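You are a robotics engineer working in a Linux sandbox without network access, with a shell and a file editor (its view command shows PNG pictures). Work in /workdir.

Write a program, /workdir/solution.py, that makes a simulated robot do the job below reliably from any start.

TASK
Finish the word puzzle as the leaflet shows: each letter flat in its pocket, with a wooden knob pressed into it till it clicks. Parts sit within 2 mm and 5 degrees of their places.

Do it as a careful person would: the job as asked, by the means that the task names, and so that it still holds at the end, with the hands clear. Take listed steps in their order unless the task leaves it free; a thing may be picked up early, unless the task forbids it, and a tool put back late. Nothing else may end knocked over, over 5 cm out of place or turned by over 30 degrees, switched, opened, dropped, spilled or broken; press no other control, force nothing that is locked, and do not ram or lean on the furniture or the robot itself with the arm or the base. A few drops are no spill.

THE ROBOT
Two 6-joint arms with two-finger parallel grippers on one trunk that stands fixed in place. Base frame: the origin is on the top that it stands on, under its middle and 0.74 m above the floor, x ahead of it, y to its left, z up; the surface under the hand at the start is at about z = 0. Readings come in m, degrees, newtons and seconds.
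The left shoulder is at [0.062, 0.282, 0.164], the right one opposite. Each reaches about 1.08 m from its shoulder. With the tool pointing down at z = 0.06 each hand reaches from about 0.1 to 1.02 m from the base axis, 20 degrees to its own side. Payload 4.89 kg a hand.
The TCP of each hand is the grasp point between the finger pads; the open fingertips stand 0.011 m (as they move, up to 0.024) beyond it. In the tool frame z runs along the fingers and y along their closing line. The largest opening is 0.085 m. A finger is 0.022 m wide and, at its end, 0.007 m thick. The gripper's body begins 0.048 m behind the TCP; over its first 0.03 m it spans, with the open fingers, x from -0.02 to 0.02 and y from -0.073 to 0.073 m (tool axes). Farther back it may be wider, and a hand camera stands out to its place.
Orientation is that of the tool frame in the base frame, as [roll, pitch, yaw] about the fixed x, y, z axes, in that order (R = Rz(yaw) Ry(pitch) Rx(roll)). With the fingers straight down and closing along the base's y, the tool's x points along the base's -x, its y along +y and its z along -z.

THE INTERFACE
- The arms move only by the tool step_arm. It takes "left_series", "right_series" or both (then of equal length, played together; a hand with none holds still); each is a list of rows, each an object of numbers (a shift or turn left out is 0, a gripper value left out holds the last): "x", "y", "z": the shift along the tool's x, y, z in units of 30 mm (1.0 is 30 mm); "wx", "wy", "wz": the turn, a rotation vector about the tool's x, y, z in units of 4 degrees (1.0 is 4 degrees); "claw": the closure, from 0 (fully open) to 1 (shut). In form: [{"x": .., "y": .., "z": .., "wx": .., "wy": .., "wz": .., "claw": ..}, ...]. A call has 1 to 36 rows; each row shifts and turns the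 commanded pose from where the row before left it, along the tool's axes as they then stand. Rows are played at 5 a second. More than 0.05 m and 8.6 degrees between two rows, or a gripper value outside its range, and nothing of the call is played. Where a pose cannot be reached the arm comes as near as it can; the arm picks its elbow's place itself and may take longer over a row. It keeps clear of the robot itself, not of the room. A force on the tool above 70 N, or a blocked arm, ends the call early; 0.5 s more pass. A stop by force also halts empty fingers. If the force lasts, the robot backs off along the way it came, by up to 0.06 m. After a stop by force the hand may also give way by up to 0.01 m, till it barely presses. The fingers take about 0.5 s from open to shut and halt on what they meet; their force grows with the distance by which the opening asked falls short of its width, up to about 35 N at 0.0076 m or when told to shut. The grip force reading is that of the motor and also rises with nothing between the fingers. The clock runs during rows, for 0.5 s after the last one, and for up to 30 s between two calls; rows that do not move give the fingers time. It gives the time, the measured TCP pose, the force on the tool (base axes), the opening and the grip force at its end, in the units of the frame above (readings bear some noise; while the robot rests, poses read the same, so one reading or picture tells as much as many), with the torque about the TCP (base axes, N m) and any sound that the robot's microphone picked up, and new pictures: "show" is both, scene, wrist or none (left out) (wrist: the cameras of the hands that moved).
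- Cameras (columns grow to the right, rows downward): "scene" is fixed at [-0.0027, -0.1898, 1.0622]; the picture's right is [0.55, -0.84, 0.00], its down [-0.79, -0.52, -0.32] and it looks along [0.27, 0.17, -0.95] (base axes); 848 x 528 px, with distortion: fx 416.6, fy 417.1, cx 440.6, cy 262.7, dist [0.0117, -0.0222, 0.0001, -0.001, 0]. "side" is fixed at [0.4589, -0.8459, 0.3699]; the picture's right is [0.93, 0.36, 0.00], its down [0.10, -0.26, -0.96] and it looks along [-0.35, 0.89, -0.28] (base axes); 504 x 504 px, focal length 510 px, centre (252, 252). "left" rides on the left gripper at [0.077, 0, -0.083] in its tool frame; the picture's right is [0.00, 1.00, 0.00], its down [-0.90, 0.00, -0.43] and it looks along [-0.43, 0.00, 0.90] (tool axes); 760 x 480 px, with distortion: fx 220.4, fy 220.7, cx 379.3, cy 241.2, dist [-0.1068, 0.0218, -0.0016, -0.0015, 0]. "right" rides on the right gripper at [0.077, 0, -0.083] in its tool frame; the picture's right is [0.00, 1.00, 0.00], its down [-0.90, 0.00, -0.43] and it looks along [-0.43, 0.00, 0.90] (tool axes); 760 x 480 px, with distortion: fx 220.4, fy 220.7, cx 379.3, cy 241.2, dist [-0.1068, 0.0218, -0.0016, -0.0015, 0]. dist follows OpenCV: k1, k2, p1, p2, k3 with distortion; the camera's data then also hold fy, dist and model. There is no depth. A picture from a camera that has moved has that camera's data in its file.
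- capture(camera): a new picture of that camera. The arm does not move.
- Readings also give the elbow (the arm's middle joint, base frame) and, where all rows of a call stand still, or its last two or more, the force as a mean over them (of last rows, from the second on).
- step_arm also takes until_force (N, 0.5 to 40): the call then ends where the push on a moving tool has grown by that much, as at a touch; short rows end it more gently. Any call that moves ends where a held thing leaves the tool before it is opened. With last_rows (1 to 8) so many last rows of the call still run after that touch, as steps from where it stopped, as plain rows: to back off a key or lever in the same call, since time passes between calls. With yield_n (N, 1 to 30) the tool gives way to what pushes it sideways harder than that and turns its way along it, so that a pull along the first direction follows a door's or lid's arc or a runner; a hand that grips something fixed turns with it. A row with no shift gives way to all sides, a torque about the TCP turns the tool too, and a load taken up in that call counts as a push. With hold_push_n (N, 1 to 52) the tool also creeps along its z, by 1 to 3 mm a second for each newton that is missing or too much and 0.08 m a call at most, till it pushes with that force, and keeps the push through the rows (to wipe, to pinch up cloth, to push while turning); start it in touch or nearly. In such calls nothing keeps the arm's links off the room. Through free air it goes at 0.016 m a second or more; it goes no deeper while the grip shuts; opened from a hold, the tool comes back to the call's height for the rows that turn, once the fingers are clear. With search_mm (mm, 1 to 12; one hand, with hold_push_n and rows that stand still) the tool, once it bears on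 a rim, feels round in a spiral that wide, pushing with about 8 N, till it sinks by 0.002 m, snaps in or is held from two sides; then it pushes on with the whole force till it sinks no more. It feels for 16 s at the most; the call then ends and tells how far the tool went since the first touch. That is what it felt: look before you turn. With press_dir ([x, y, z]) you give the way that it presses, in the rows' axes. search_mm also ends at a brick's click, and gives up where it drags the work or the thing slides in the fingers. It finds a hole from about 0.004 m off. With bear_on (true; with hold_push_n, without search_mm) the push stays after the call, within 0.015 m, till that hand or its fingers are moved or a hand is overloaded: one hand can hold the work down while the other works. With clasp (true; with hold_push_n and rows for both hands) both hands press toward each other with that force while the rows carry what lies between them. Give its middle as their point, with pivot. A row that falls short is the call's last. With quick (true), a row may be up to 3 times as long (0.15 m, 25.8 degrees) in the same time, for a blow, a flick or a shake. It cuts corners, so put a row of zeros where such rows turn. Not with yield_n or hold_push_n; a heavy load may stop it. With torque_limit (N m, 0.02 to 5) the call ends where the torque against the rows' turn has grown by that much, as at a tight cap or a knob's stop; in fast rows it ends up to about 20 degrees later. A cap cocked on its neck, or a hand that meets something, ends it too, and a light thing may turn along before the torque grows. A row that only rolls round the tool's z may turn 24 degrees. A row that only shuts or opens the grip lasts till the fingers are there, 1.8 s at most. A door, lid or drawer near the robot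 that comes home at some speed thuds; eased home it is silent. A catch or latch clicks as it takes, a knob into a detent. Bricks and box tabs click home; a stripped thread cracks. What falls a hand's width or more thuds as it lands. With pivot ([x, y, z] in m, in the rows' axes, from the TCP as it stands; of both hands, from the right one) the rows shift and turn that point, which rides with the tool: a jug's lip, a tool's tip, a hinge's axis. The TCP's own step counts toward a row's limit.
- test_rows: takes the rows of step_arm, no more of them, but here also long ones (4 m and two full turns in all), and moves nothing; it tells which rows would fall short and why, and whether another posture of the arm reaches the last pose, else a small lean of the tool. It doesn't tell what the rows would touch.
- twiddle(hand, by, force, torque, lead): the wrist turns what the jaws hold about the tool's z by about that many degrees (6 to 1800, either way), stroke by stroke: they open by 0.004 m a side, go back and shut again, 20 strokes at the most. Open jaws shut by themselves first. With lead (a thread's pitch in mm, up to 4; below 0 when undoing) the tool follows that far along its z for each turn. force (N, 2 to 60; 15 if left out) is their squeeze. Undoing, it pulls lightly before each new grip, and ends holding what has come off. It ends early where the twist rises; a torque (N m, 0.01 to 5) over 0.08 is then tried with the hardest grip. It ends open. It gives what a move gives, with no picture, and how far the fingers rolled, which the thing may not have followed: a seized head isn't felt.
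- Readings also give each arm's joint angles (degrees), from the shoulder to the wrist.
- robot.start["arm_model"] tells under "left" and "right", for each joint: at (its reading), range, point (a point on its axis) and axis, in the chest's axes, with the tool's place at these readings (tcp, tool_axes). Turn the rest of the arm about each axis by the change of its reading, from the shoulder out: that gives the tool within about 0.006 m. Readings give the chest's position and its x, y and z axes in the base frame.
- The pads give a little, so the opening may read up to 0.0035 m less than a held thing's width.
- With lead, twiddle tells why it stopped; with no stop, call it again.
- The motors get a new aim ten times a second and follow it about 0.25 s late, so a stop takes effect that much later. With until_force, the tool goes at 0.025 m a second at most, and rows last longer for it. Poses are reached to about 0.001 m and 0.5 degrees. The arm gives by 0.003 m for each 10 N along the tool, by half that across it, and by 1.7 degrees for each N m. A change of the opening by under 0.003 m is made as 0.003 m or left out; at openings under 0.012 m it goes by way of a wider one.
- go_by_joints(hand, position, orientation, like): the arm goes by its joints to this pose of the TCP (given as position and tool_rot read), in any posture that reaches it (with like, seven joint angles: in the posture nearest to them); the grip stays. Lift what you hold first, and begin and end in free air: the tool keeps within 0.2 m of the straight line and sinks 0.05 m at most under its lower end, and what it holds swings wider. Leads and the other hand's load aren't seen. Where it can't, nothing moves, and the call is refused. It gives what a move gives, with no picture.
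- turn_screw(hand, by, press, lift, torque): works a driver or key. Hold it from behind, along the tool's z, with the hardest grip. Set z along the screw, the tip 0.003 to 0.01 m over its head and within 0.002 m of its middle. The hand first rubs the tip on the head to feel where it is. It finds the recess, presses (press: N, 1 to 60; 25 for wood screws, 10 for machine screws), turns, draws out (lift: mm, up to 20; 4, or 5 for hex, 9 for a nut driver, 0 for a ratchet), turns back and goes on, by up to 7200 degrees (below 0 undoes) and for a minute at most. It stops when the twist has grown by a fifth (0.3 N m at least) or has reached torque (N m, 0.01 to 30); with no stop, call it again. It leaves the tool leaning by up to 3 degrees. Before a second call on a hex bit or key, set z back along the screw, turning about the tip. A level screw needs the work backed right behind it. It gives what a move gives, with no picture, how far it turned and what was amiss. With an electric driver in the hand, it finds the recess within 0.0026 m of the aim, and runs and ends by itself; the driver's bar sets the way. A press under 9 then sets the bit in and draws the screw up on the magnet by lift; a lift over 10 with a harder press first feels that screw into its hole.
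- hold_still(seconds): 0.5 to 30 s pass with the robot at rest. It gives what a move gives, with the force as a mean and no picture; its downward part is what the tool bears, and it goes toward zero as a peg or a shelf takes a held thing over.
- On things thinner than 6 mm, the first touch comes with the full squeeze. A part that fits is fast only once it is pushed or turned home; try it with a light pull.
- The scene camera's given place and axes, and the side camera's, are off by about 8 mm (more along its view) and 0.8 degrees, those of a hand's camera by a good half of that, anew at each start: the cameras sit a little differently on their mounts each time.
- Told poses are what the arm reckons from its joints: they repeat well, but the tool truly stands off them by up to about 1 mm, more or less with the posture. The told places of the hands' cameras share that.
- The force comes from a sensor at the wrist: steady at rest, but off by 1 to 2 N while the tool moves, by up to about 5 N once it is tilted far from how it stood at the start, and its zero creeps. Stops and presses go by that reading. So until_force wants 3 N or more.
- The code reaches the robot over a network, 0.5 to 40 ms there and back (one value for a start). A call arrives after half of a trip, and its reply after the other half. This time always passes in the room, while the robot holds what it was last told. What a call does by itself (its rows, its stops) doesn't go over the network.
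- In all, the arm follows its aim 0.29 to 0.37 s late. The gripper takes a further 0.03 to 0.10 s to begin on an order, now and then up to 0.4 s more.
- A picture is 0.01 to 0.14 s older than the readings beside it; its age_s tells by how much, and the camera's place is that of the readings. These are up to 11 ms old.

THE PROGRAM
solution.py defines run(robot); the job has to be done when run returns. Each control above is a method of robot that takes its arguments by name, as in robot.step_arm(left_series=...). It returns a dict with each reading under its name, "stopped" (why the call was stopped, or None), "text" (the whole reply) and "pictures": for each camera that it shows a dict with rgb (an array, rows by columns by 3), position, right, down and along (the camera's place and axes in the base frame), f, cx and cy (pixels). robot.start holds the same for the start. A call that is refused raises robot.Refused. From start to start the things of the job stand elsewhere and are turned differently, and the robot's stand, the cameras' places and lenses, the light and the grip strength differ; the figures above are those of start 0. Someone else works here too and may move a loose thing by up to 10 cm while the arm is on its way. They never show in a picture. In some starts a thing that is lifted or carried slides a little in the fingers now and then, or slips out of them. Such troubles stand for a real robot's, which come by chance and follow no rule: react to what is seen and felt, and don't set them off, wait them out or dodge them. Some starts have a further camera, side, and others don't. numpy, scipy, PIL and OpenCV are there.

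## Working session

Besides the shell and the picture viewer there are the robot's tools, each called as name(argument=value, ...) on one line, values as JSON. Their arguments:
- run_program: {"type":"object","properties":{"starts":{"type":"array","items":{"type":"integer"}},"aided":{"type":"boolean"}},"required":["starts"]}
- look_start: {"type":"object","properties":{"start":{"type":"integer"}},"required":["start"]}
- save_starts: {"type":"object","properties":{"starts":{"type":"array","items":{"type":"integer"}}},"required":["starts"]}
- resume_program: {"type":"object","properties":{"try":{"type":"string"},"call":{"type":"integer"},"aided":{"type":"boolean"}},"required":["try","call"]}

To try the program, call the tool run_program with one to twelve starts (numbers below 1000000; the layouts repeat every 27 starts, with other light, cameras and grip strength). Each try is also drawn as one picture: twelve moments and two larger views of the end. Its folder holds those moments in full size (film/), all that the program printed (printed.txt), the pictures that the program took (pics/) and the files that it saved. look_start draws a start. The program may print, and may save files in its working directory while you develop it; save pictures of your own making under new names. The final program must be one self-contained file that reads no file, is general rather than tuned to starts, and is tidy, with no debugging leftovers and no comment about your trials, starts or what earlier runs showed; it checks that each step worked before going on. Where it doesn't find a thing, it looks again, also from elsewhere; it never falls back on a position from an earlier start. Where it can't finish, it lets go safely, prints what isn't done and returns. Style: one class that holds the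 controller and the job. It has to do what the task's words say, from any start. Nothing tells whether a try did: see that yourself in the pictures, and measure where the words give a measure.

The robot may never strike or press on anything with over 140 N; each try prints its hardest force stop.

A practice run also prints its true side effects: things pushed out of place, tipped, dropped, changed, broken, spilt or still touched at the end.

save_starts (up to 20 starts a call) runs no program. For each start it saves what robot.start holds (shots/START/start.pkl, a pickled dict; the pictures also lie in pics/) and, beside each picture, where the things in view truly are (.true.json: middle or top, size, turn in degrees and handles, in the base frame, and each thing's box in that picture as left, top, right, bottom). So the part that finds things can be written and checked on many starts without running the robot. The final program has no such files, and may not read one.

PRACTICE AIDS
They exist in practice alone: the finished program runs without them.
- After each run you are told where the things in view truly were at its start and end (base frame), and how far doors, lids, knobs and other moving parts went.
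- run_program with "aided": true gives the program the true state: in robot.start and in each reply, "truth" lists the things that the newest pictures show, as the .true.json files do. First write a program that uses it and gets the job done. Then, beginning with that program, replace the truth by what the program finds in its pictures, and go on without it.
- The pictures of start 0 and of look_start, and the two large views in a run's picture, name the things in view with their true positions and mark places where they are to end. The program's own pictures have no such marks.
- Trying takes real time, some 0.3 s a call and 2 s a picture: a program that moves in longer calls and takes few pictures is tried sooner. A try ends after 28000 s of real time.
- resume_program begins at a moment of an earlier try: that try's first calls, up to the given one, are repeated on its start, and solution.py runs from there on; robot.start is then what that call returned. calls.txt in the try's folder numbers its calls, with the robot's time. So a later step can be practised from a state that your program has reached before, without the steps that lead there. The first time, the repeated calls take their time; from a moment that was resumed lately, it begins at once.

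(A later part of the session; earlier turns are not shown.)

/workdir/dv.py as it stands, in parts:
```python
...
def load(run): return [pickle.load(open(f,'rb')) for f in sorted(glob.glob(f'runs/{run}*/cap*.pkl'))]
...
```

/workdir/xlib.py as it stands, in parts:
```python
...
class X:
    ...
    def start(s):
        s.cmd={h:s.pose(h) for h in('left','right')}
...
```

View /workdir/v/a.png

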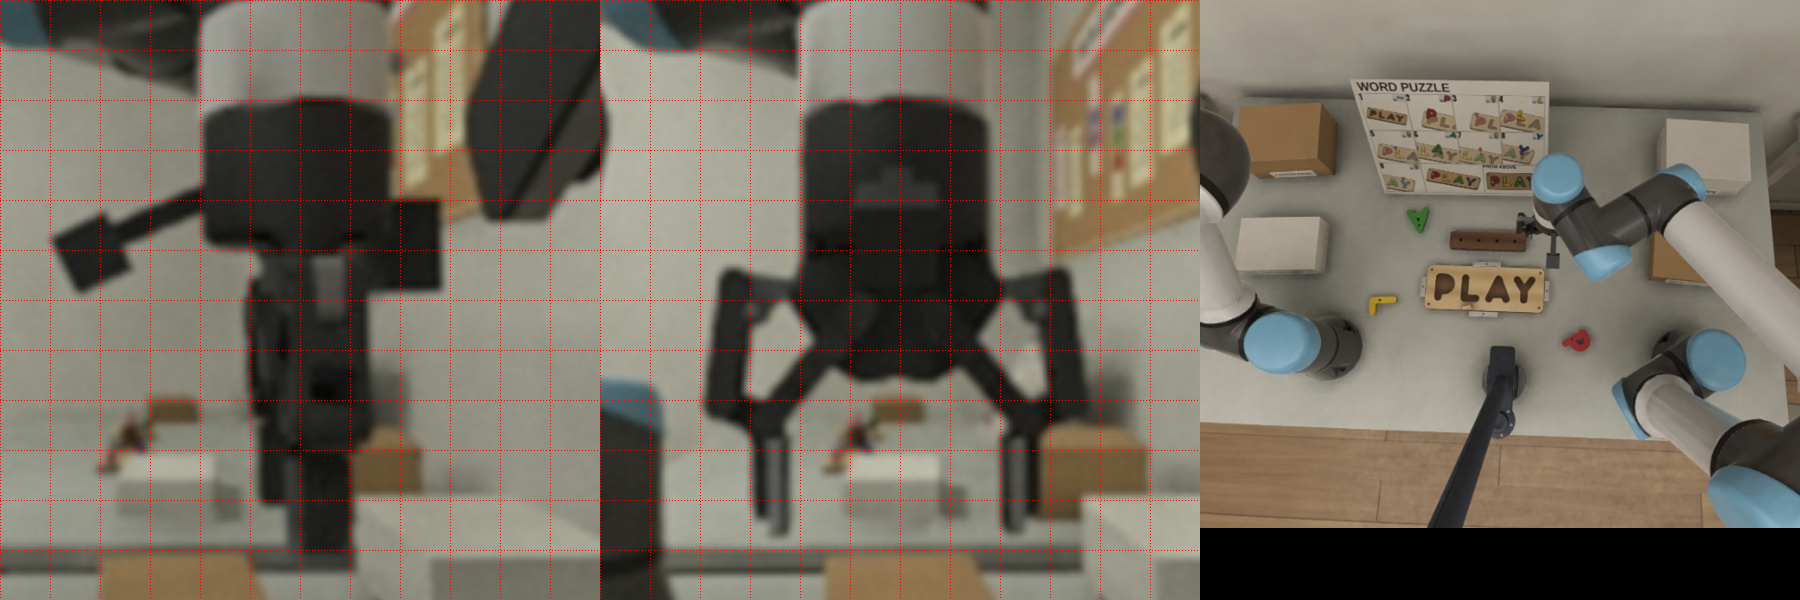

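```bash
cd /workdir && ls && cat src/a_geom.py
```

```text
an1.py
boardavg.npy
body.py
c005.npy
cal1.py
cal2.py
cal3.py
dv.py
g1.py
kin.py
mont.py
pics
pk.pkl
runs
shots
solution.py
src
start0
summ.py
v
vc.py
xlib.py
"""Finishes the PLAY word puzzle: each letter into its pocket, then a knob into it, as the leaflet orders."""
import itertools
from types import SimpleNamespace as Record

import cv2
import numpy as np
from scipy.spatial.transform import Rotation

MM = 1e-3
UP = np.array([0.0, 0.0, 1.0])


# ---------------------------------------------------------------- geometry

def unit(v):
    v = np.asarray(v, float)
    return v / (np.linalg.norm(v, axis=-1, keepdims=True) + 1e-12)


def dot(a, b):
    return np.sum(a * b, axis=-1)


def vec(*parts):
    return np.stack(np.broadcast_arrays(*parts), axis=-1).astype(float)


def grid(*axes):
    return np.stack(np.meshgrid(*axes, indexing="ij"), -1).reshape(-1, len(axes)).astype(float)


def wrap(angle):
    return (angle + 180.0) % 360.0 - 180.0


def heading(azimuth, dip=0.0):
    """Unit vector of an azimuth and a dip below the horizontal, in degrees."""
    a, d = np.radians(azimuth), np.radians(dip)
    return vec(np.cos(a) * np.cos(d), np.sin(a) * np.cos(d), -np.sin(d))


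def azimuth_of(v):
    return np.degrees(np.arctan2(v[..., 1], v[..., 0]))


def turn_z(angle):
    return np.stack([heading(angle), heading(angle + 90.0), heading(angle, -90.0)], -1)


def tool_axes(azimuth, lean=0.0):
    """Tool frame with its camera toward an azimuth; a positive lean points the fingers that way too."""
    x, z = heading(azimuth, -lean), heading(azimuth, 90.0 - lean)
    return np.stack([x, np.cross(z, x), z], -1)


def angle_between(a, b):
    return np.degrees(Rotation.from_matrix(a.T @ b).magnitude())


def segment_gap(a0, a1, b0, b1):
    """Least distance between the segments a0-a1 and b0-b1."""
    u, v, w = a1 - a0, b1 - b0, a0 - b0
    uu, vv, uv, uw, vw = dot(u, u) + 1e-12, dot(v, v) + 1e-12, dot(u, v), dot(u, w), dot(v, w)
    s = np.clip((uv * vw - vv * uw) / (uu * vv - uv * uv + 1e-14), 0, 1)
    t = np.clip((uv * s + vw) / vv, 0, 1)
    s = np.clip((uv * t - uw) / uu, 0, 1)
    return np.linalg.norm(w + s[..., None] * u - t[..., None] * v, axis=-1)


# ---------------------------------------------------------------- the robot

MIRROR = {"right": np.array([1.0, 1.0, 1.0]), "left": np.array([1.0, -1.0, 1.0])}
OTHER = {"right": "left", "left": "right"}
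SHOULDER = np.array([0.06, -0.42, 0.164])
JOINT_LOW = np.array([-167.0, -92.0, 10.0, -62.0, 14.0, -171.0])
JOINT_HIGH = np.array([167.0, 109.0, 161.0, 269.0, 166.0, 171.0])
FULL_OPENING = 0.0852
CAMERA = np.array([0.077, 0.0, -0.083])


def arm_chain(hand, q):
    """Points and directions along an arm for joint angles q (..., 6), in the base frame."""
    q1, q2, q3, q4, q5, q6 = np.moveaxis(np.radians(q), -1, 0)[..., None]
    out, side = heading(q[..., 0]), heading(q[..., 0] + 90.0)
    upper = np.sin(q2) * out + np.cos(q2) * UP
    fore = np.sin(q2 + q3) * out + np.cos(q2 + q3) * UP
    link = np.cos(q2 + q3 - q4) * out - np.sin(q2 + q3 - q4) * UP
    z = np.cross(side, link) * np.sin(q5) + side * np.cos(q5)
    x = -link * np.cos(q6) - np.cross(z, link) * np.sin(q6)
    elbow = SHOULDER + 0.425 * upper
    wrist = elbow + 0.392 * fore
    tcp = wrist + 0.134 * side + 0.1 * link + 0.242 * z
    m = MIRROR[hand]
    return Record(shoulder=SHOULDER * m + 0 * out, elbow=elbow * m, wrist=wrist * m, side=side * m, upper=upper * m,
                  link=link * m, p=tcp * m, R=np.stack([x * m, np.cross(z * m, x * m), z * m], -1))


def joints_for(hand, p, R):
    """Joint angles (..., 6) for tool poses, with the elbow up; NaN where out of reach or range."""
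    m = MIRROR[hand]
    x, z = R[..., 0] * m, R[..., 2] * m
    w = p * m - 0.242 * z - SHOULDER
    with np.errstate(invalid="ignore", divide="ignore"):
        q1 = azimuth_of(w) - np.degrees(np.arcsin(0.134 / np.hypot(w[..., 0], w[..., 1])))
        out, side = heading(q1), heading(q1 + 90.0)
        link = unit(np.cross(z, side))
        w = w - 0.1 * link
        reach, rise = dot(w, out), w[..., 2]
        q3 = np.arccos((reach ** 2 + rise ** 2 - 0.425 ** 2 - 0.392 ** 2) / (2 * 0.425 * 0.392))
        q2 = np.arctan2(reach, rise) - np.arctan2(0.392 * np.sin(q3), 0.425 + 0.392 * np.cos(q3))
        q4 = q2 + q3 - np.arctan2(-link[..., 2], dot(link, out))
        q6 = np.arctan2(-dot(x, np.cross(z, link)), -dot(x, link))
        q = np.degrees(vec(np.radians(q1), q2, q3, q4, np.arccos(dot(z, side)), q6))
        q[..., 3] = wrap(q[..., 3] - 104.0) + 104.0
        return np.where(np.all((q >= JOINT_LOW) & (q <= JOINT_HIGH), -1, keepdims=True), q, np.nan)


def arm_capsules(hand, q, opening):
    """The arm from its foot to its fingers as capsules: two end arrays (..., n, 3) and the radii."""
    c = arm_chain(hand, q)
    bend = c.wrist + 0.134 * c.side
    half = opening / 2

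    def tool(*point):
        return c.p + c.R @ np.array(point)

    parts = [(c.shoulder - 0.12 * UP, c.shoulder + 0.019 * UP, 0.062),
             (c.shoulder + 0.038 * c.side, c.shoulder + 0.158 * c.side, 0.06),
             (c.shoulder + 0.138 * c.side, c.shoulder + 0.138 * c.side + 0.4 * c.upper, 0.05),
             (c.elbow + 0.027 * c.side, c.elbow + 0.147 * c.side, 0.055),
             (c.elbow + 0.007 * c.side, c.wrist + 0.007 * c.side, 0.038),
             (c.wrist - 0.013 * c.side, c.wrist + 0.127 * c.side, 0.04),
             (bend - 0.01 * c.link, bend + 0.11 * c.link, 0.04),
             (tool(0, 0, -0.262), tool(0, 0, -0.1), 0.04),
             (tool(0.082, -0.006, -0.094), tool(0.082, 0.006, -0.094), 0.024),
             (tool(-0.04, 0, -0.11), tool(-0.04, 0, -0.083), 0.014),
             (tool(0, -0.036 - 0.4 * half, -0.062), tool(0, 0.036 + 0.4 * half, -0.062), 0.021),
             (tool(0, -0.02 - 0.7 * half, -0.045), tool(0, -0.004 - half, -0.005), 0.016),
             (tool(0, 0.02 + 0.7 * half, -0.045), tool(0, 0.004 + half, -0.005), 0.016)]
    return (np.stack([a for a, _, _ in parts], -2), np.stack([b for _, b, _ in parts], -2),
            np.array([r for _, _, r in parts]))


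MAST = (np.array([[-0.015, 0, 0.0], [-0.11, 0.014, 0.11], [-0.11, -0.014, 0.11], [-0.02, 0, 0.11], [-0.2, 0, 0.95]]),
        np.array([[-0.015, 0, 0.05], [0.054, 0.014, 0.11], [0.054, -0.014, 0.11], [-0.18, 0, 0.95], [-0.2, 0, 1.1]]),
        np.array([0.05, 0.014, 0.014, 0.022, 0.09]))


def capsule_gaps(a, b):
    return (segment_gap(a[0][..., :, None, :], a[1][..., :, None, :], b[0][..., None, :, :], b[1][..., None, :, :])
            - a[2][:, None] - b[2])
```

```bash
cd /workdir && cat xlib.py && cat dv.py && cat mont.py && cat summ.py && cat vc.py && ls runs runs/005_start1 | head -80
```

```text
import numpy as np, cv2, pickle
from scipy.spatial.transform import Rotation as Rot
def rpy(r): return Rot.from_euler('xyz',r,degrees=True).as_matrix()
def Rz(a): return Rot.from_euler('z',a,degrees=True).as_matrix()
def Ry(a): return Rot.from_euler('y',a,degrees=True).as_matrix()
def Rx(a): return Rot.from_euler('x',a,degrees=True).as_matrix()
DOWN=np.diag([-1.,1,-1])
def down(yaw=0,tilt=0): return Rz(yaw)@DOWN@Ry(tilt)
class X:
    def __init__(s,robot):
        s.r=robot; s.st=dict(robot.start); s.n=0
    def up(s,o):
        s.st.update(o); return o
    def pose(s,h): return np.array(s.st[h+'_position']),rpy(s.st[h+'_tool_rot'])
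    def rows(s,h,p,R,step=.03,ang=6,claw=None):
        p0,R0=s.pose(h); p=np.array(p,float)
        rv=Rot.from_matrix(R0.T@R).as_rotvec()
        n=max(1,int(np.ceil(max(np.linalg.norm(p-p0)/step,np.degrees(np.linalg.norm(rv))/ang))))
        rows=[];Rc=R0
        for i in range(n):
            d=Rc.T@(p-p0)/n/.03; w=np.degrees(rv)/n/4
            rows.append(dict(x=d[0],y=d[1],z=d[2],wx=w[0],wy=w[1],wz=w[2]))
            if claw is not None: rows[-1]['claw']=claw
            Rc=Rc@Rot.from_rotvec(rv/n).as_matrix()
        return rows
    def go(s,h,p,R=None,step=.03,ang=6,claw=None,**k):
        if R is None: R=s.pose(h)[1]
        rows=s.rows(h,p,R,step,ang,claw)
        for i in range(0,len(rows),36):
            o=s.up(s.r.step_arm(**{h+'_series':rows[i:i+36]},**k))
            if o['stopped']: print('STOP',o['stopped']); break
        q,Q=s.pose(h)
        print(h,'->',np.round(p,4),'err mm',np.round((q-p)*1e3,1),'deg',round(np.degrees(Rot.from_matrix(Q.T@R).magnitude()),2),'F',o[h+'_wrist_force'],'q',o[h+'_joint angles'],'t',o['time_s'])
        return o
    def claw(s,h,c,n=1):
        o=s.up(s.r.step_arm(**{h+'_series':[{'claw':c}]*n})); print('claw',c,o[h+'_opening'],o[h+'_grip_force'],o['stopped']); return o
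    def cap(s,c,name=None):
        o=s.r.capture(camera=c); p=o['pictures'][c]
        p['tool']={h:(s.st[h+'_position'],s.st[h+'_tool_rot'],s.st[h+'_opening']) for h in('left','right')}
        pickle.dump(p,open(f'cap_{s.n:03d}_{name or c}.pkl','wb')); s.n+=1
        return o
    def campose(s,campos,R):
        return np.array(campos)-R@np.array([.077,0,-.083])
    def start(s):
        s.cmd={h:s.pose(h) for h in('left','right')}
    def mv(s,h,p,R=None,step=.03,ang=6,claw=None,still=0,**k):
        p0,R0=s.cmd[h]; R=R0 if R is None else R; p=np.array(p,float)
        old=s.pose; s.pose=lambda h:(p0,R0); rows=s.rows(h,p,R,step,ang,claw)+[{}]*still; s.pose=old
        for i in range(0,len(rows),36):
            o=s.up(s.r.step_arm(**{h+'_series':rows[i:i+36]},**k))
            if o['stopped']: break
        q,Q=s.pose(h); s.cmd[h]=(p,R)
        if o['stopped']:
            u=(p-p0)/np.linalg.norm(p-p0); s.cmd[h]=(p0+u*((q-p0)@u),R)
        s.say(h,o,'err',np.round((q-p)*1e3,1))
        return o
    def say(s,h,o,*a):
        ex={k:v for k,v in o.items() if not k.startswith(('left','right','chest')) and k not in('text','truth','pictures','time_s','stopped') and not k.startswith('stopped')}
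        print(h,o[h+'_position'],o[h+'_tool_rot'],*a,'F',o[h+'_wrist_force'],'T',o[h+'_torque'],'w',o[h+'_opening'],o[h+'_grip_force'],(o['stopped'] or '')[:60],ex or '')
    def tr(s,name,near):
        t=[t for t in s.r.capture(camera='scene')['truth'] if t['name']==name]
        t=min(t,key=lambda t:np.linalg.norm(np.array(t['centre'][:2])-near[:2])); print('   TRUE',name,t['centre'],t['yaw'],t['tilt'])
import numpy as np, cv2, pickle, glob
from scipy.spatial.transform import Rotation as Rot
from scipy.optimize import least_squares
from xlib import *
def load(run): return [pickle.load(open(f,'rb')) for f in sorted(glob.glob(f'runs/{run}*/cap*.pkl'))]
def cam(p,c=np.zeros(6)):
    R=np.c_[p['right'],p['down'],p['along']]; U,_,V=np.linalg.svd(R); R=U@V
    return dict(p,R=R@Rot.from_rotvec(c[3:6]).as_matrix(),t=np.array(p['position'])+R@c[:3])
def proj(C,P):
    Q=(np.asarray(P)-C['t'])@C['R']; x=Q[...,0]/Q[...,2]; y=Q[...,1]/Q[...,2]
    k1,k2,p1,p2,k3=C.get('dist',np.zeros(5)); r=x*x+y*y; g=1+k1*r+k2*r*r+k3*r**3
    return np.stack([C['f']*(x*g+2*p1*x*y+p2*(r+2*x*x))+C['cx'],C.get('fy',C['f'])*(y*g+p1*(r+2*y*y)+2*p2*x*y)+C['cy']],-1)
def ortho(C,o,ex,ey,w,h,res,img=None):
    """o centre, ex image right, ey image down"""
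    a=(np.arange(int(round(w/res)))+.5)*res-w/2; b=(np.arange(int(round(h/res)))+.5)*res-h/2
    P=np.array(o)+a[None,:,None]*np.array(ex)+b[:,None,None]*np.array(ey)
    uv=proj(C,P).astype(np.float32)
    return cv2.remap(C['rgb'] if img is None else img,uv[...,0],uv[...,1],cv2.INTER_CUBIC)
import cv2,sys,numpy as np
def mont(files,out,cols,w,labels=None):
    ims=[]
    for i,f in enumerate(files):
        im=cv2.imread(f) if isinstance(f,str) else f
        h=int(im.shape[0]*w/im.shape[1]); im=cv2.resize(im,(w,h),interpolation=cv2.INTER_AREA if w<im.shape[1] else cv2.INTER_CUBIC)
        if labels: cv2.putText(im,str(labels[i]),(5,20),0,.6,(0,0,255),2)
        ims.append(im)
    H=max(i.shape[0] for i in ims)
    ims=[cv2.copyMakeBorder(i,0,H-i.shape[0],0,0,0) for i in ims]
    while len(ims)%cols: ims.append(np.zeros_like(ims[0]))
    cv2.imwrite(out,np.vstack([np.hstack(ims[i:i+cols]) for i in range(0,len(ims),cols)]))
if __name__=='__main__':
    mont(sys.argv[4:],sys.argv[1],int(sys.argv[2]),int(sys.argv[3]),[f.split('/')[1][:8]+'/'+f.split('/')[-1][:-4] for f in sys.argv[4:]])
import json,glob,pickle,sys
for s in range(int(sys.argv[1]),int(sys.argv[2])):
    th={}
    for f in glob.glob(f'shots/{s}/pics/*.true.json'):
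        for t in json.load(open(f))['things']:
            th[(t['name'],tuple(t['centre']))]=t
    d=pickle.load(open(f'shots/{s}/start.pkl','rb'))
    print('==',s,'L',d['left_position'],'R',d['right_position'],'scene',d['pictures']['scene']['position'],round(d['pictures']['scene']['f']),list(d['pictures']), d['arm_model']['left']['point'][0], d['chest position'])
    for k in sorted(th):
        t=th[k]
        if 'supply' in k[0]: continue
        print('   ',t['name'],t['centre'],t['size'],t['yaw'],t['tilt'],{a:b for a,b in t.items() if a not in('name','centre','size','yaw','tilt','box','foot_top_z')} or '')
import pickle,glob,sys
from mont import mont
fs=sorted(glob.glob(f'runs/{sys.argv[1]}*/cap*.pkl'))
a=[int(v) for v in sys.argv[2:6]] if len(sys.argv)>5 else [280,130,480,330]
mont([pickle.load(open(f,'rb'))['rgb'][a[1]:a[3],a[0]:a[2],::-1].copy() for f in fs],'v/a.png',5,380,list(range(len(fs))))
runs:
002_start1
004_start1
005_start1
006_start1
007_start1
008_start1
009_start1
010_start9

runs/005_start1:
calls.txt
cap_000_right.pkl
cap_001_right.pkl
cap_002_right.pkl
cap_003_right.pkl
cap_004_right.pkl
cap_005_right.pkl
cap_006_right.pkl
cap_007_right.pkl
cap_008_right.pkl
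cap_009_right.pkl
cap_010_right.pkl
cap_011_right.pkl
cap_012_right.pkl
cap_013_right.pkl
cap_014_right.pkl
cap_015_right.pkl
cap_016_right.pkl
cap_017_right.pkl
cap_018_right.pkl
cap_019_right.pkl
cap_020_right.pkl
cap_021_right.pkl
cap_022_right.pkl
cap_023_right.pkl
cap_024_right.pkl
cap_025_right.pkl
cap_026_right.pkl
cap_027_right.pkl
cap_028_right.pkl
cap_029_right.pkl
cap_030_right.pkl
cap_031_right.pkl
cap_032_right.pkl
cap_033_left.pkl
cap_034_left.pkl
cap_035_left.pkl
cap_036_left.pkl
film
film.png
pics
printed.txt
solution.py
```

View /workdir/start0/pics/000_scene.png

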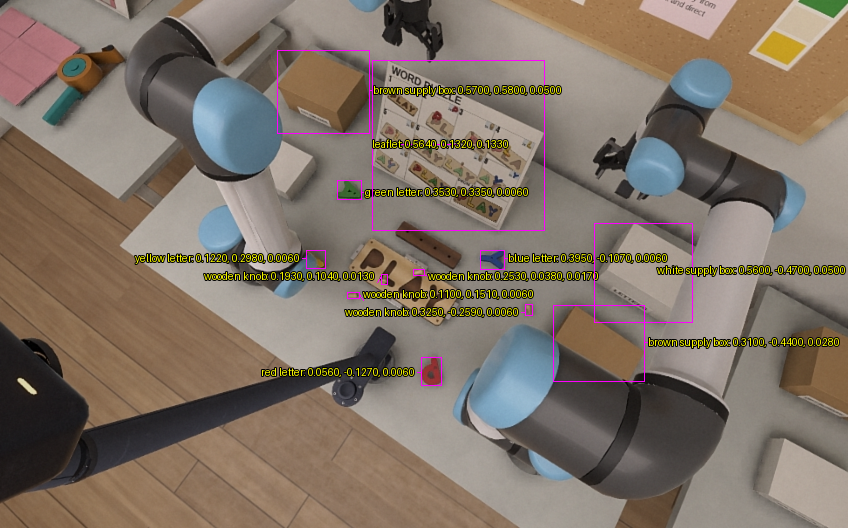

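```bash
cd /workdir && python summ.py 0 27 | cut -c1-170 | grep -v "^==" | awk '{print}' | head -5; python - <<'E'
import json,glob,pickle,numpy as np
for s in range(27):
    th={}
    for f in glob.glob(f'shots/{s}/pics/*.true.json'):
        for t in json.load(open(f))['things']:
            th[(t['name'],tuple(t['centre']))]=t
    d=pickle.load(open(f'shots/{s}/start.pkl','rb'))
    o=[]
    for k in sorted(th):
        t=th[k]
        if 'supply' in k[0]: continue
        o.append(f"{t['name'][:14]}({t['centre'][0]*1e3:.0f},{t['centre'][1]*1e3:.0f},{t['centre'][2]*1e3:.0f}|{t['yaw']:.0f})")
    print(s,' '.join(o))
E
```

```text
    blue letter [0.395, -0.107, 0.006] [0.052, 0.066, 0.011] -153.0 0 
    green letter [0.353, 0.335, 0.006] [0.057, 0.066, 0.011] -172.0 0 
    leaflet [0.564, 0.132, 0.133] [0.42, 0.193, 0.265] -87.0 0 
    red letter [0.056, -0.127, 0.006] [0.045, 0.066, 0.011] 134.0 0 
    wooden knob [0.11, 0.151, 0.006] [0.015, 0.015, 0.028] 54.0 83 
0 blue letter(395,-107,6|-153) green letter(353,335,6|-172) leaflet(564,132,133|-87) red letter(56,-127,6|134) wooden knob(110,151,6|54) wooden knob(193,104,13|-26) wooden knob(253,38,17|72) wooden knob(325,-259,6|-73) yellow letter(122,298,6|174)
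1 blue letter(342,-10,6|-152) green letter(445,444,6|171) knob block(385,210,9|-90) leaflet(629,234,133|-98) puzzle board(265,210,6|-90) red letter(113,-2,6|92) wooden knob(154,325,6|-108) wooden knob(230,2,6|-126) wooden knob(243,166,16|-32) wooden knob(271,448,6|-148) yellow letter(456,186,6|177)
2 blue letter(378,-126,6|-7) green letter(287,325,6|72) knob block(335,60,9|-90) leaflet(572,90,133|-83) red letter(46,-95,6|-77) wooden knob(103,-118,6|-122) wooden knob(365,214,6|-136) wooden knob(399,43,6|-82) wooden knob(399,141,6|-26) yellow letter(83,203,6|25)
3 blue letter(363,-173,6|82) green letter(277,281,6|115) knob block(375,63,9|-85) leaflet(585,8,133|-98) red letter(257,-151,6|-160) wooden knob(166,-187,6|-50) wooden knob(331,214,6|-31) wooden knob(405,190,6|147) wooden knob(408,36,6|40) yellow letter(80,91,6|55)
4 blue letter(462,43,6|-151) green letter(354,317,6|-32) knob block(388,76,9|-96) leaflet(663,113,133|-91) puzzle board(265,110,6|-90) red letter(259,-113,6|102) wooden knob(197,-72,6|-159) wooden knob(423,76,6|11) wooden knob(427,385,6|-44) wooden knob(453,234,6|-125) yellow letter(196,461,6|108)
5 blue letter(292,-69,6|-128) green letter(284,407,6|63) knob block(285,110,9|-90) leaflet(553,93,133|-92) puzzle board(165,110,6|-90) red letter(146,-111,6|-101) wooden knob(39,257,6|169) wooden knob(48,122,6|-170) wooden knob(112,314,6|-146) wooden knob(199,128,18|-20) yellow letter(381,225,6|-93)
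6 blue letter(428,-54,6|76) green letter(302,325,6|-41) knob block(385,110,9|-90) leaflet(632,93,133|-92) puzzle board(265,110,6|-90) red letter(283,-185,6|97) wooden knob(193,52,6|-79) wooden knob(208,-68,6|-173) wooden knob(222,-144,6|113) wooden knob(371,-49,6|36) yellow letter(195,411,6|102)
7 blue letter(265,-223,6|36) green letter(340,261,6|49) knob block(285,60,9|-90) leaflet(534,109,133|-93) red letter(367,-44,6|11) wooden knob(76,-175,6|134) wooden knob(88,170,6|155) wooden knob(214,129,17|-174) wooden knob(294,-138,6|11) yellow letter(371,131,6|19)
8 blue letter(415,31,6|168) green letter(215,396,6|162) knob block(413,181,9|-102) leaflet(627,79,133|-97) puzzle board(265,160,6|-90) red letter(308,-64,6|-98) wooden knob(158,57,6|-136) wooden knob(158,298,6|10) wooden knob(171,219,6|129) wooden knob(387,205,6|-164) yellow letter(428,408,6|-86)
9 blue letter(426,-157,6|-46) green letter(385,241,6|102) knob block(335,60,9|-90) leaflet(555,128,133|-89) red letter(91,-169,6|-148) wooden knob(167,101,18|101) wooden knob(317,-248,6|-81) wooden knob(326,-184,6|78) wooden knob(344,-270,6|-78) yellow letter(164,304,6|-176)
10 blue letter(440,1,6|174) green letter(479,334,6|79) knob block(385,210,9|-90) leaflet(662,285,133|-89) puzzle board(265,210,6|-90) red letter(118,76,6|-68) wooden knob(172,412,6|144) wooden knob(316,35,6|-129) wooden knob(385,446,6|171) wooden knob(424,170,6|77) yellow letter(287,556,6|-98)
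11 blue letter(218,-138,6|26) green letter(78,177,6|-80) knob block(335,110,9|-90) leaflet(561,87,133|-100) puzzle board(215,110,6|-90) red letter(98,17,6|162) wooden knob(98,211,6|-90) wooden knob(118,283,17|35) wooden knob(290,33,6|-145) wooden knob(305,230,6|127) yellow letter(91,290,6|-153)
12 blue letter(278,-252,6|49) green letter(95,295,6|30) knob block(335,60,9|-90) leaflet(549,84,133|-92) red letter(155,-169,6|-6) wooden knob(106,45,6|161) wooden knob(300,-2,6|142) wooden knob(304,111,6|-179) wooden knob(378,99,6|163) yellow letter(323,278,6|123)
13 blue letter(309,-58,6|93) green letter(426,121,6|-20) knob block(335,160,9|-90) leaflet(595,218,133|-86) puzzle board(215,160,6|-90) red letter(421,3,6|-97) wooden knob(148,0,6|88) wooden knob(193,30,18|84) wooden knob(263,-119,6|-96) wooden knob(378,294,7|106) yellow letter(81,294,6|-51)
14 blue letter(12,132,6|17) green letter(321,340,6|-167) leaflet(525,211,133|-94) red letter(101,-54,6|-8) wooden knob(159,228,18|29) wooden knob(300,-108,6|-26) wooden knob(339,149,6|-152) wooden knob(367,-65,6|21) yellow letter(191,383,6|-90)
15 blue letter(148,-116,6|34) green letter(262,349,6|24) knob block(385,110,9|-90) leaflet(645,117,133|-91) puzzle board(265,110,6|-90) red letter(278,-152,6|-68) wooden knob(145,264,6|73) wooden knob(196,66,10|-111) wooden knob(450,313,6|169) wooden knob(463,52,6|-3) yellow letter(483,164,6|-95)
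16 blue letter(193,-130,6|62) green letter(430,439,6|-178) knob block(385,210,9|-90) leaflet(620,163,133|-89) puzzle board(265,210,6|-90) red letter(82,95,6|-93) wooden knob(176,241,6|171) wooden knob(297,31,6|154) wooden knob(403,502,6|173) wooden knob(470,285,6|52) yellow letter(264,405,6|-69)
17 blue letter(385,-179,6|119) green letter(262,400,6|179) knob block(385,110,9|-90) leaflet(627,-9,133|-95) puzzle board(265,110,6|-90) red letter(180,-140,6|111) wooden knob(303,-44,7|-125) wooden knob(303,75,18|-155) wooden knob(361,-42,6|135) wooden knob(380,400,7|-29) yellow letter(475,264,6|-147)
18 blue letter(476,22,6|-112) green letter(489,337,6|-91) knob block(385,160,9|-90) leaflet(665,116,133|-90) puzzle board(265,160,6|-90) red letter(350,-35,6|6) wooden knob(212,-89,6|-51) wooden knob(289,82,13|119) wooden knob(390,304,6|168) wooden knob(422,158,6|52) yellow letter(184,388,6|90)
19 blue letter(103,-8,6|26) green letter(438,303,6|7) knob block(385,110,9|-90) leaflet(627,180,133|-95) puzzle board(265,110,6|-90) red letter(322,-123,6|-91) wooden knob(279,-15,18|153) wooden knob(378,235,7|-34) wooden knob(396,-166,6|13) wooden knob(486,-10,6|-27) yellow letter(302,384,6|136)
20 blue letter(215,-204,6|102) green letter(298,308,6|-164) knob block(335,60,9|-90) leaflet(597,48,133|-93) puzzle board(215,60,6|-90) red letter(425,-33,6|99) wooden knob(93,83,7|-158) wooden knob(148,213,6|121) wooden knob(166,-126,6|74) wooden knob(373,-160,6|-72) yellow letter(54,281,6|-3)
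21 blue letter(256,-114,6|-1) green letter(276,343,6|158) knob block(371,217,9|-98) leaflet(606,160,133|-75) puzzle board(265,110,6|-90) red letter(111,-140,6|-153) wooden knob(168,136,6|72) wooden knob(195,42,6|-133) wooden knob(238,156,14|-54) wooden knob(404,244,6|159) yellow letter(198,352,6|1)
22 blue letter(353,-238,6|-169) green letter(341,189,6|171) knob block(353,10,9|-85) leaflet(538,160,133|-89) red letter(103,-91,6|-41) wooden knob(103,-81,17|-115) wooden knob(191,238,6|73) wooden knob(281,-203,6|-25) wooden knob(391,87,6|-73) yellow letter(271,337,6|-142)
23 blue letter(306,-164,6|-137) green letter(261,348,6|-42) knob block(335,60,9|-90) leaflet(586,107,133|-90) red letter(137,-282,6|-124) wooden knob(69,219,17|-143) wooden knob(180,-99,6|-31) wooden knob(402,256,6|19) wooden knob(413,200,6|-37) yellow letter(78,244,6|-48)
24 blue letter(262,-147,6|-81) green letter(329,213,6|-31) knob block(285,60,9|-90) leaflet(550,90,133|-94) puzzle board(165,60,6|-90) red letter(43,-109,6|-1) wooden knob(97,144,6|-157) wooden knob(118,-131,6|-37) wooden knob(156,259,6|30) wooden knob(220,216,6|68) yellow letter(-7,164,6|91)
25 blue letter(316,-108,6|51) green letter(203,362,6|-122) knob block(385,110,9|-90) leaflet(632,137,133|-91) red letter(66,-163,6|154) wooden knob(153,119,6|159) wooden knob(195,16,6|-71) wooden knob(374,301,6|-39) wooden knob(469,-22,6|-127) yellow letter(116,262,6|23)
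26 blue letter(418,-93,6|-17) green letter(249,385,6|-125) knob block(335,60,9|-90) leaflet(584,7,133|-90) puzzle board(215,60,6|-90) red letter(261,-213,6|-66) wooden knob(119,287,6|74) wooden knob(281,-34,14|-6) wooden knob(376,202,6|146) wooden knob(396,-221,6|-14) yellow letter(254,283,6|95)
```

```bash
cd /workdir && python vc.py 005 0 0 760 480 && cat cal3.py
```

```text
from dv import *
pk=pickle.load(open('pk.pkl','rb'))
def sd(P,lines):
    d=np.full(len(P),1e9)
    for L in lines:
        L=np.array(L,float)
        for a,b in zip(L[:-1],L[1:]):
            t=np.clip((P-a)@(b-a)/((b-a)@(b-a)+1e-12),0,1); d=np.minimum(d,np.linalg.norm(P-a-t[:,None]*(b-a),axis=1))
    return d
def mP(x0,y0,h,xa,rx,yb):
    a=np.linspace(np.pi/2,-np.pi/2,25);ry=(h-yb)/2
    return [[(x0,y0-h),(x0,y0+h)]+[(x0+xa+rx*np.cos(t),y0+h-ry+ry*np.sin(t)) for t in a]+[(x0,y0+yb)]]
def mL(x0,y0,h,w): return [[(x0,y0+h),(x0,y0-h),(x0+w,y0-h)]]
def mA(x0,y0,h,w,yb):
    f=(h-yb)/(2*h); return [[(x0-w,y0-h),(x0,y0+h),(x0+w,y0-h)],[(x0-w*f,y0+yb),(x0+w*f,y0+yb)]]
def mY(x0,y0,h,w,yj): return [[(x0-w,y0+h),(x0,y0+yj),(x0+w,y0+h)],[(x0,y0+yj),(x0,y0-h)]]
M={'P':(mP,[-113,0,25,13,17,-9]),'L':(mL,[-49,0,25,28]),'A':(mA,[32,0,25,21,-14]),'Y':(mY,[96,0,25,18,-2])}
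for (n,(f,x0)),P in zip(M.items(),pk):
    if n=='A': P=P[~((P[:,0]>28)&(P[:,1]<-10))]
    r=least_squares(lambda x:sd(P,f(*x[1:]))-x[0],[9]+x0,loss='soft_l1',f_scale=.1); print('pocket',n,r.x.round(2),r.fun.std().round(3))
V=load('005');c=np.load('c005.npy')
L={'P':((.113,-.002),92,[25,26,27]),'L':((.456,.186),177,[30,31]),'Y':((.342,-.01),-152,[16,18,19]),'A':((.445,.444),171,[33,34,35,36])}
for n,(xy,a,vs) in L.items():
    a=np.radians(a);ex=np.array([np.cos(a),np.sin(a),0]);ey=np.array([np.sin(a),-np.cos(a),0])
    for i in vs:
        C=cam(V[i],c if n!='A' else np.zeros(6))
        im=cv2.GaussianBlur(ortho(C,[*xy,.011],ex,ey,.08,.08,.0001).astype(np.float32),(0,0),1.5)
        R,G,B=im[...,0],im[...,1],im[...,2]
        s={'P':R-G,'L':(R+G)/2-B,'A':G-(R+B)/2,'Y':B-R}[n]
        hi=np.percentile(s,88);lo=np.percentile(s,30)
        cs,_=cv2.findContours((s>(hi+lo)/2).astype(np.uint8),cv2.RETR_LIST,cv2.CHAIN_APPROX_NONE)
        cs=[(k[:,0]+.5-400)*[.1,-.1] for k in cs if len(k)>100]; cs.sort(key=lambda k:-len(k))
        rnd=min(cs[1:],key=lambda k:np.linalg.norm(k-k.mean(0),axis=1).std())
        P=np.vstack([k for k in cs if k is not rnd])
        cp=np.array([(C['t']-[*xy,0])@ex,-(C['t']-[*xy,0])@ey])*1e3
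        f,x0=M[n];x0=list(x0);x0[0]={'P':-14,'L':-14,'A':0,'Y':0}[n]
        rot=lambda t:np.array([[np.cos(t),-np.sin(t)],[np.sin(t),np.cos(t)]])
        x=np.array([7.7,0]+x0)
        for it in range(2):
            g=np.stack([sd((P+e)@rot(x[1]),f(*x[2:]))-sd(P@rot(x[1]),f(*x[2:])) for e in([.01,0],[0,.01])],1)*100
            ok=((cp-P)*g).sum(1)<5
            r=least_squares(lambda x:sd(P[ok]@rot(x[1]),f(*x[2:]))-x[0],x,loss='soft_l1',f_scale=.1);x=r.x
        print(n,i,x.round(2),r.fun.std().round(2),'hole',(rnd.mean(0)@rot(x[1])-x[2:4]).round(2),np.linalg.norm(rnd-rnd.mean(0),axis=1).mean().round(2))
```

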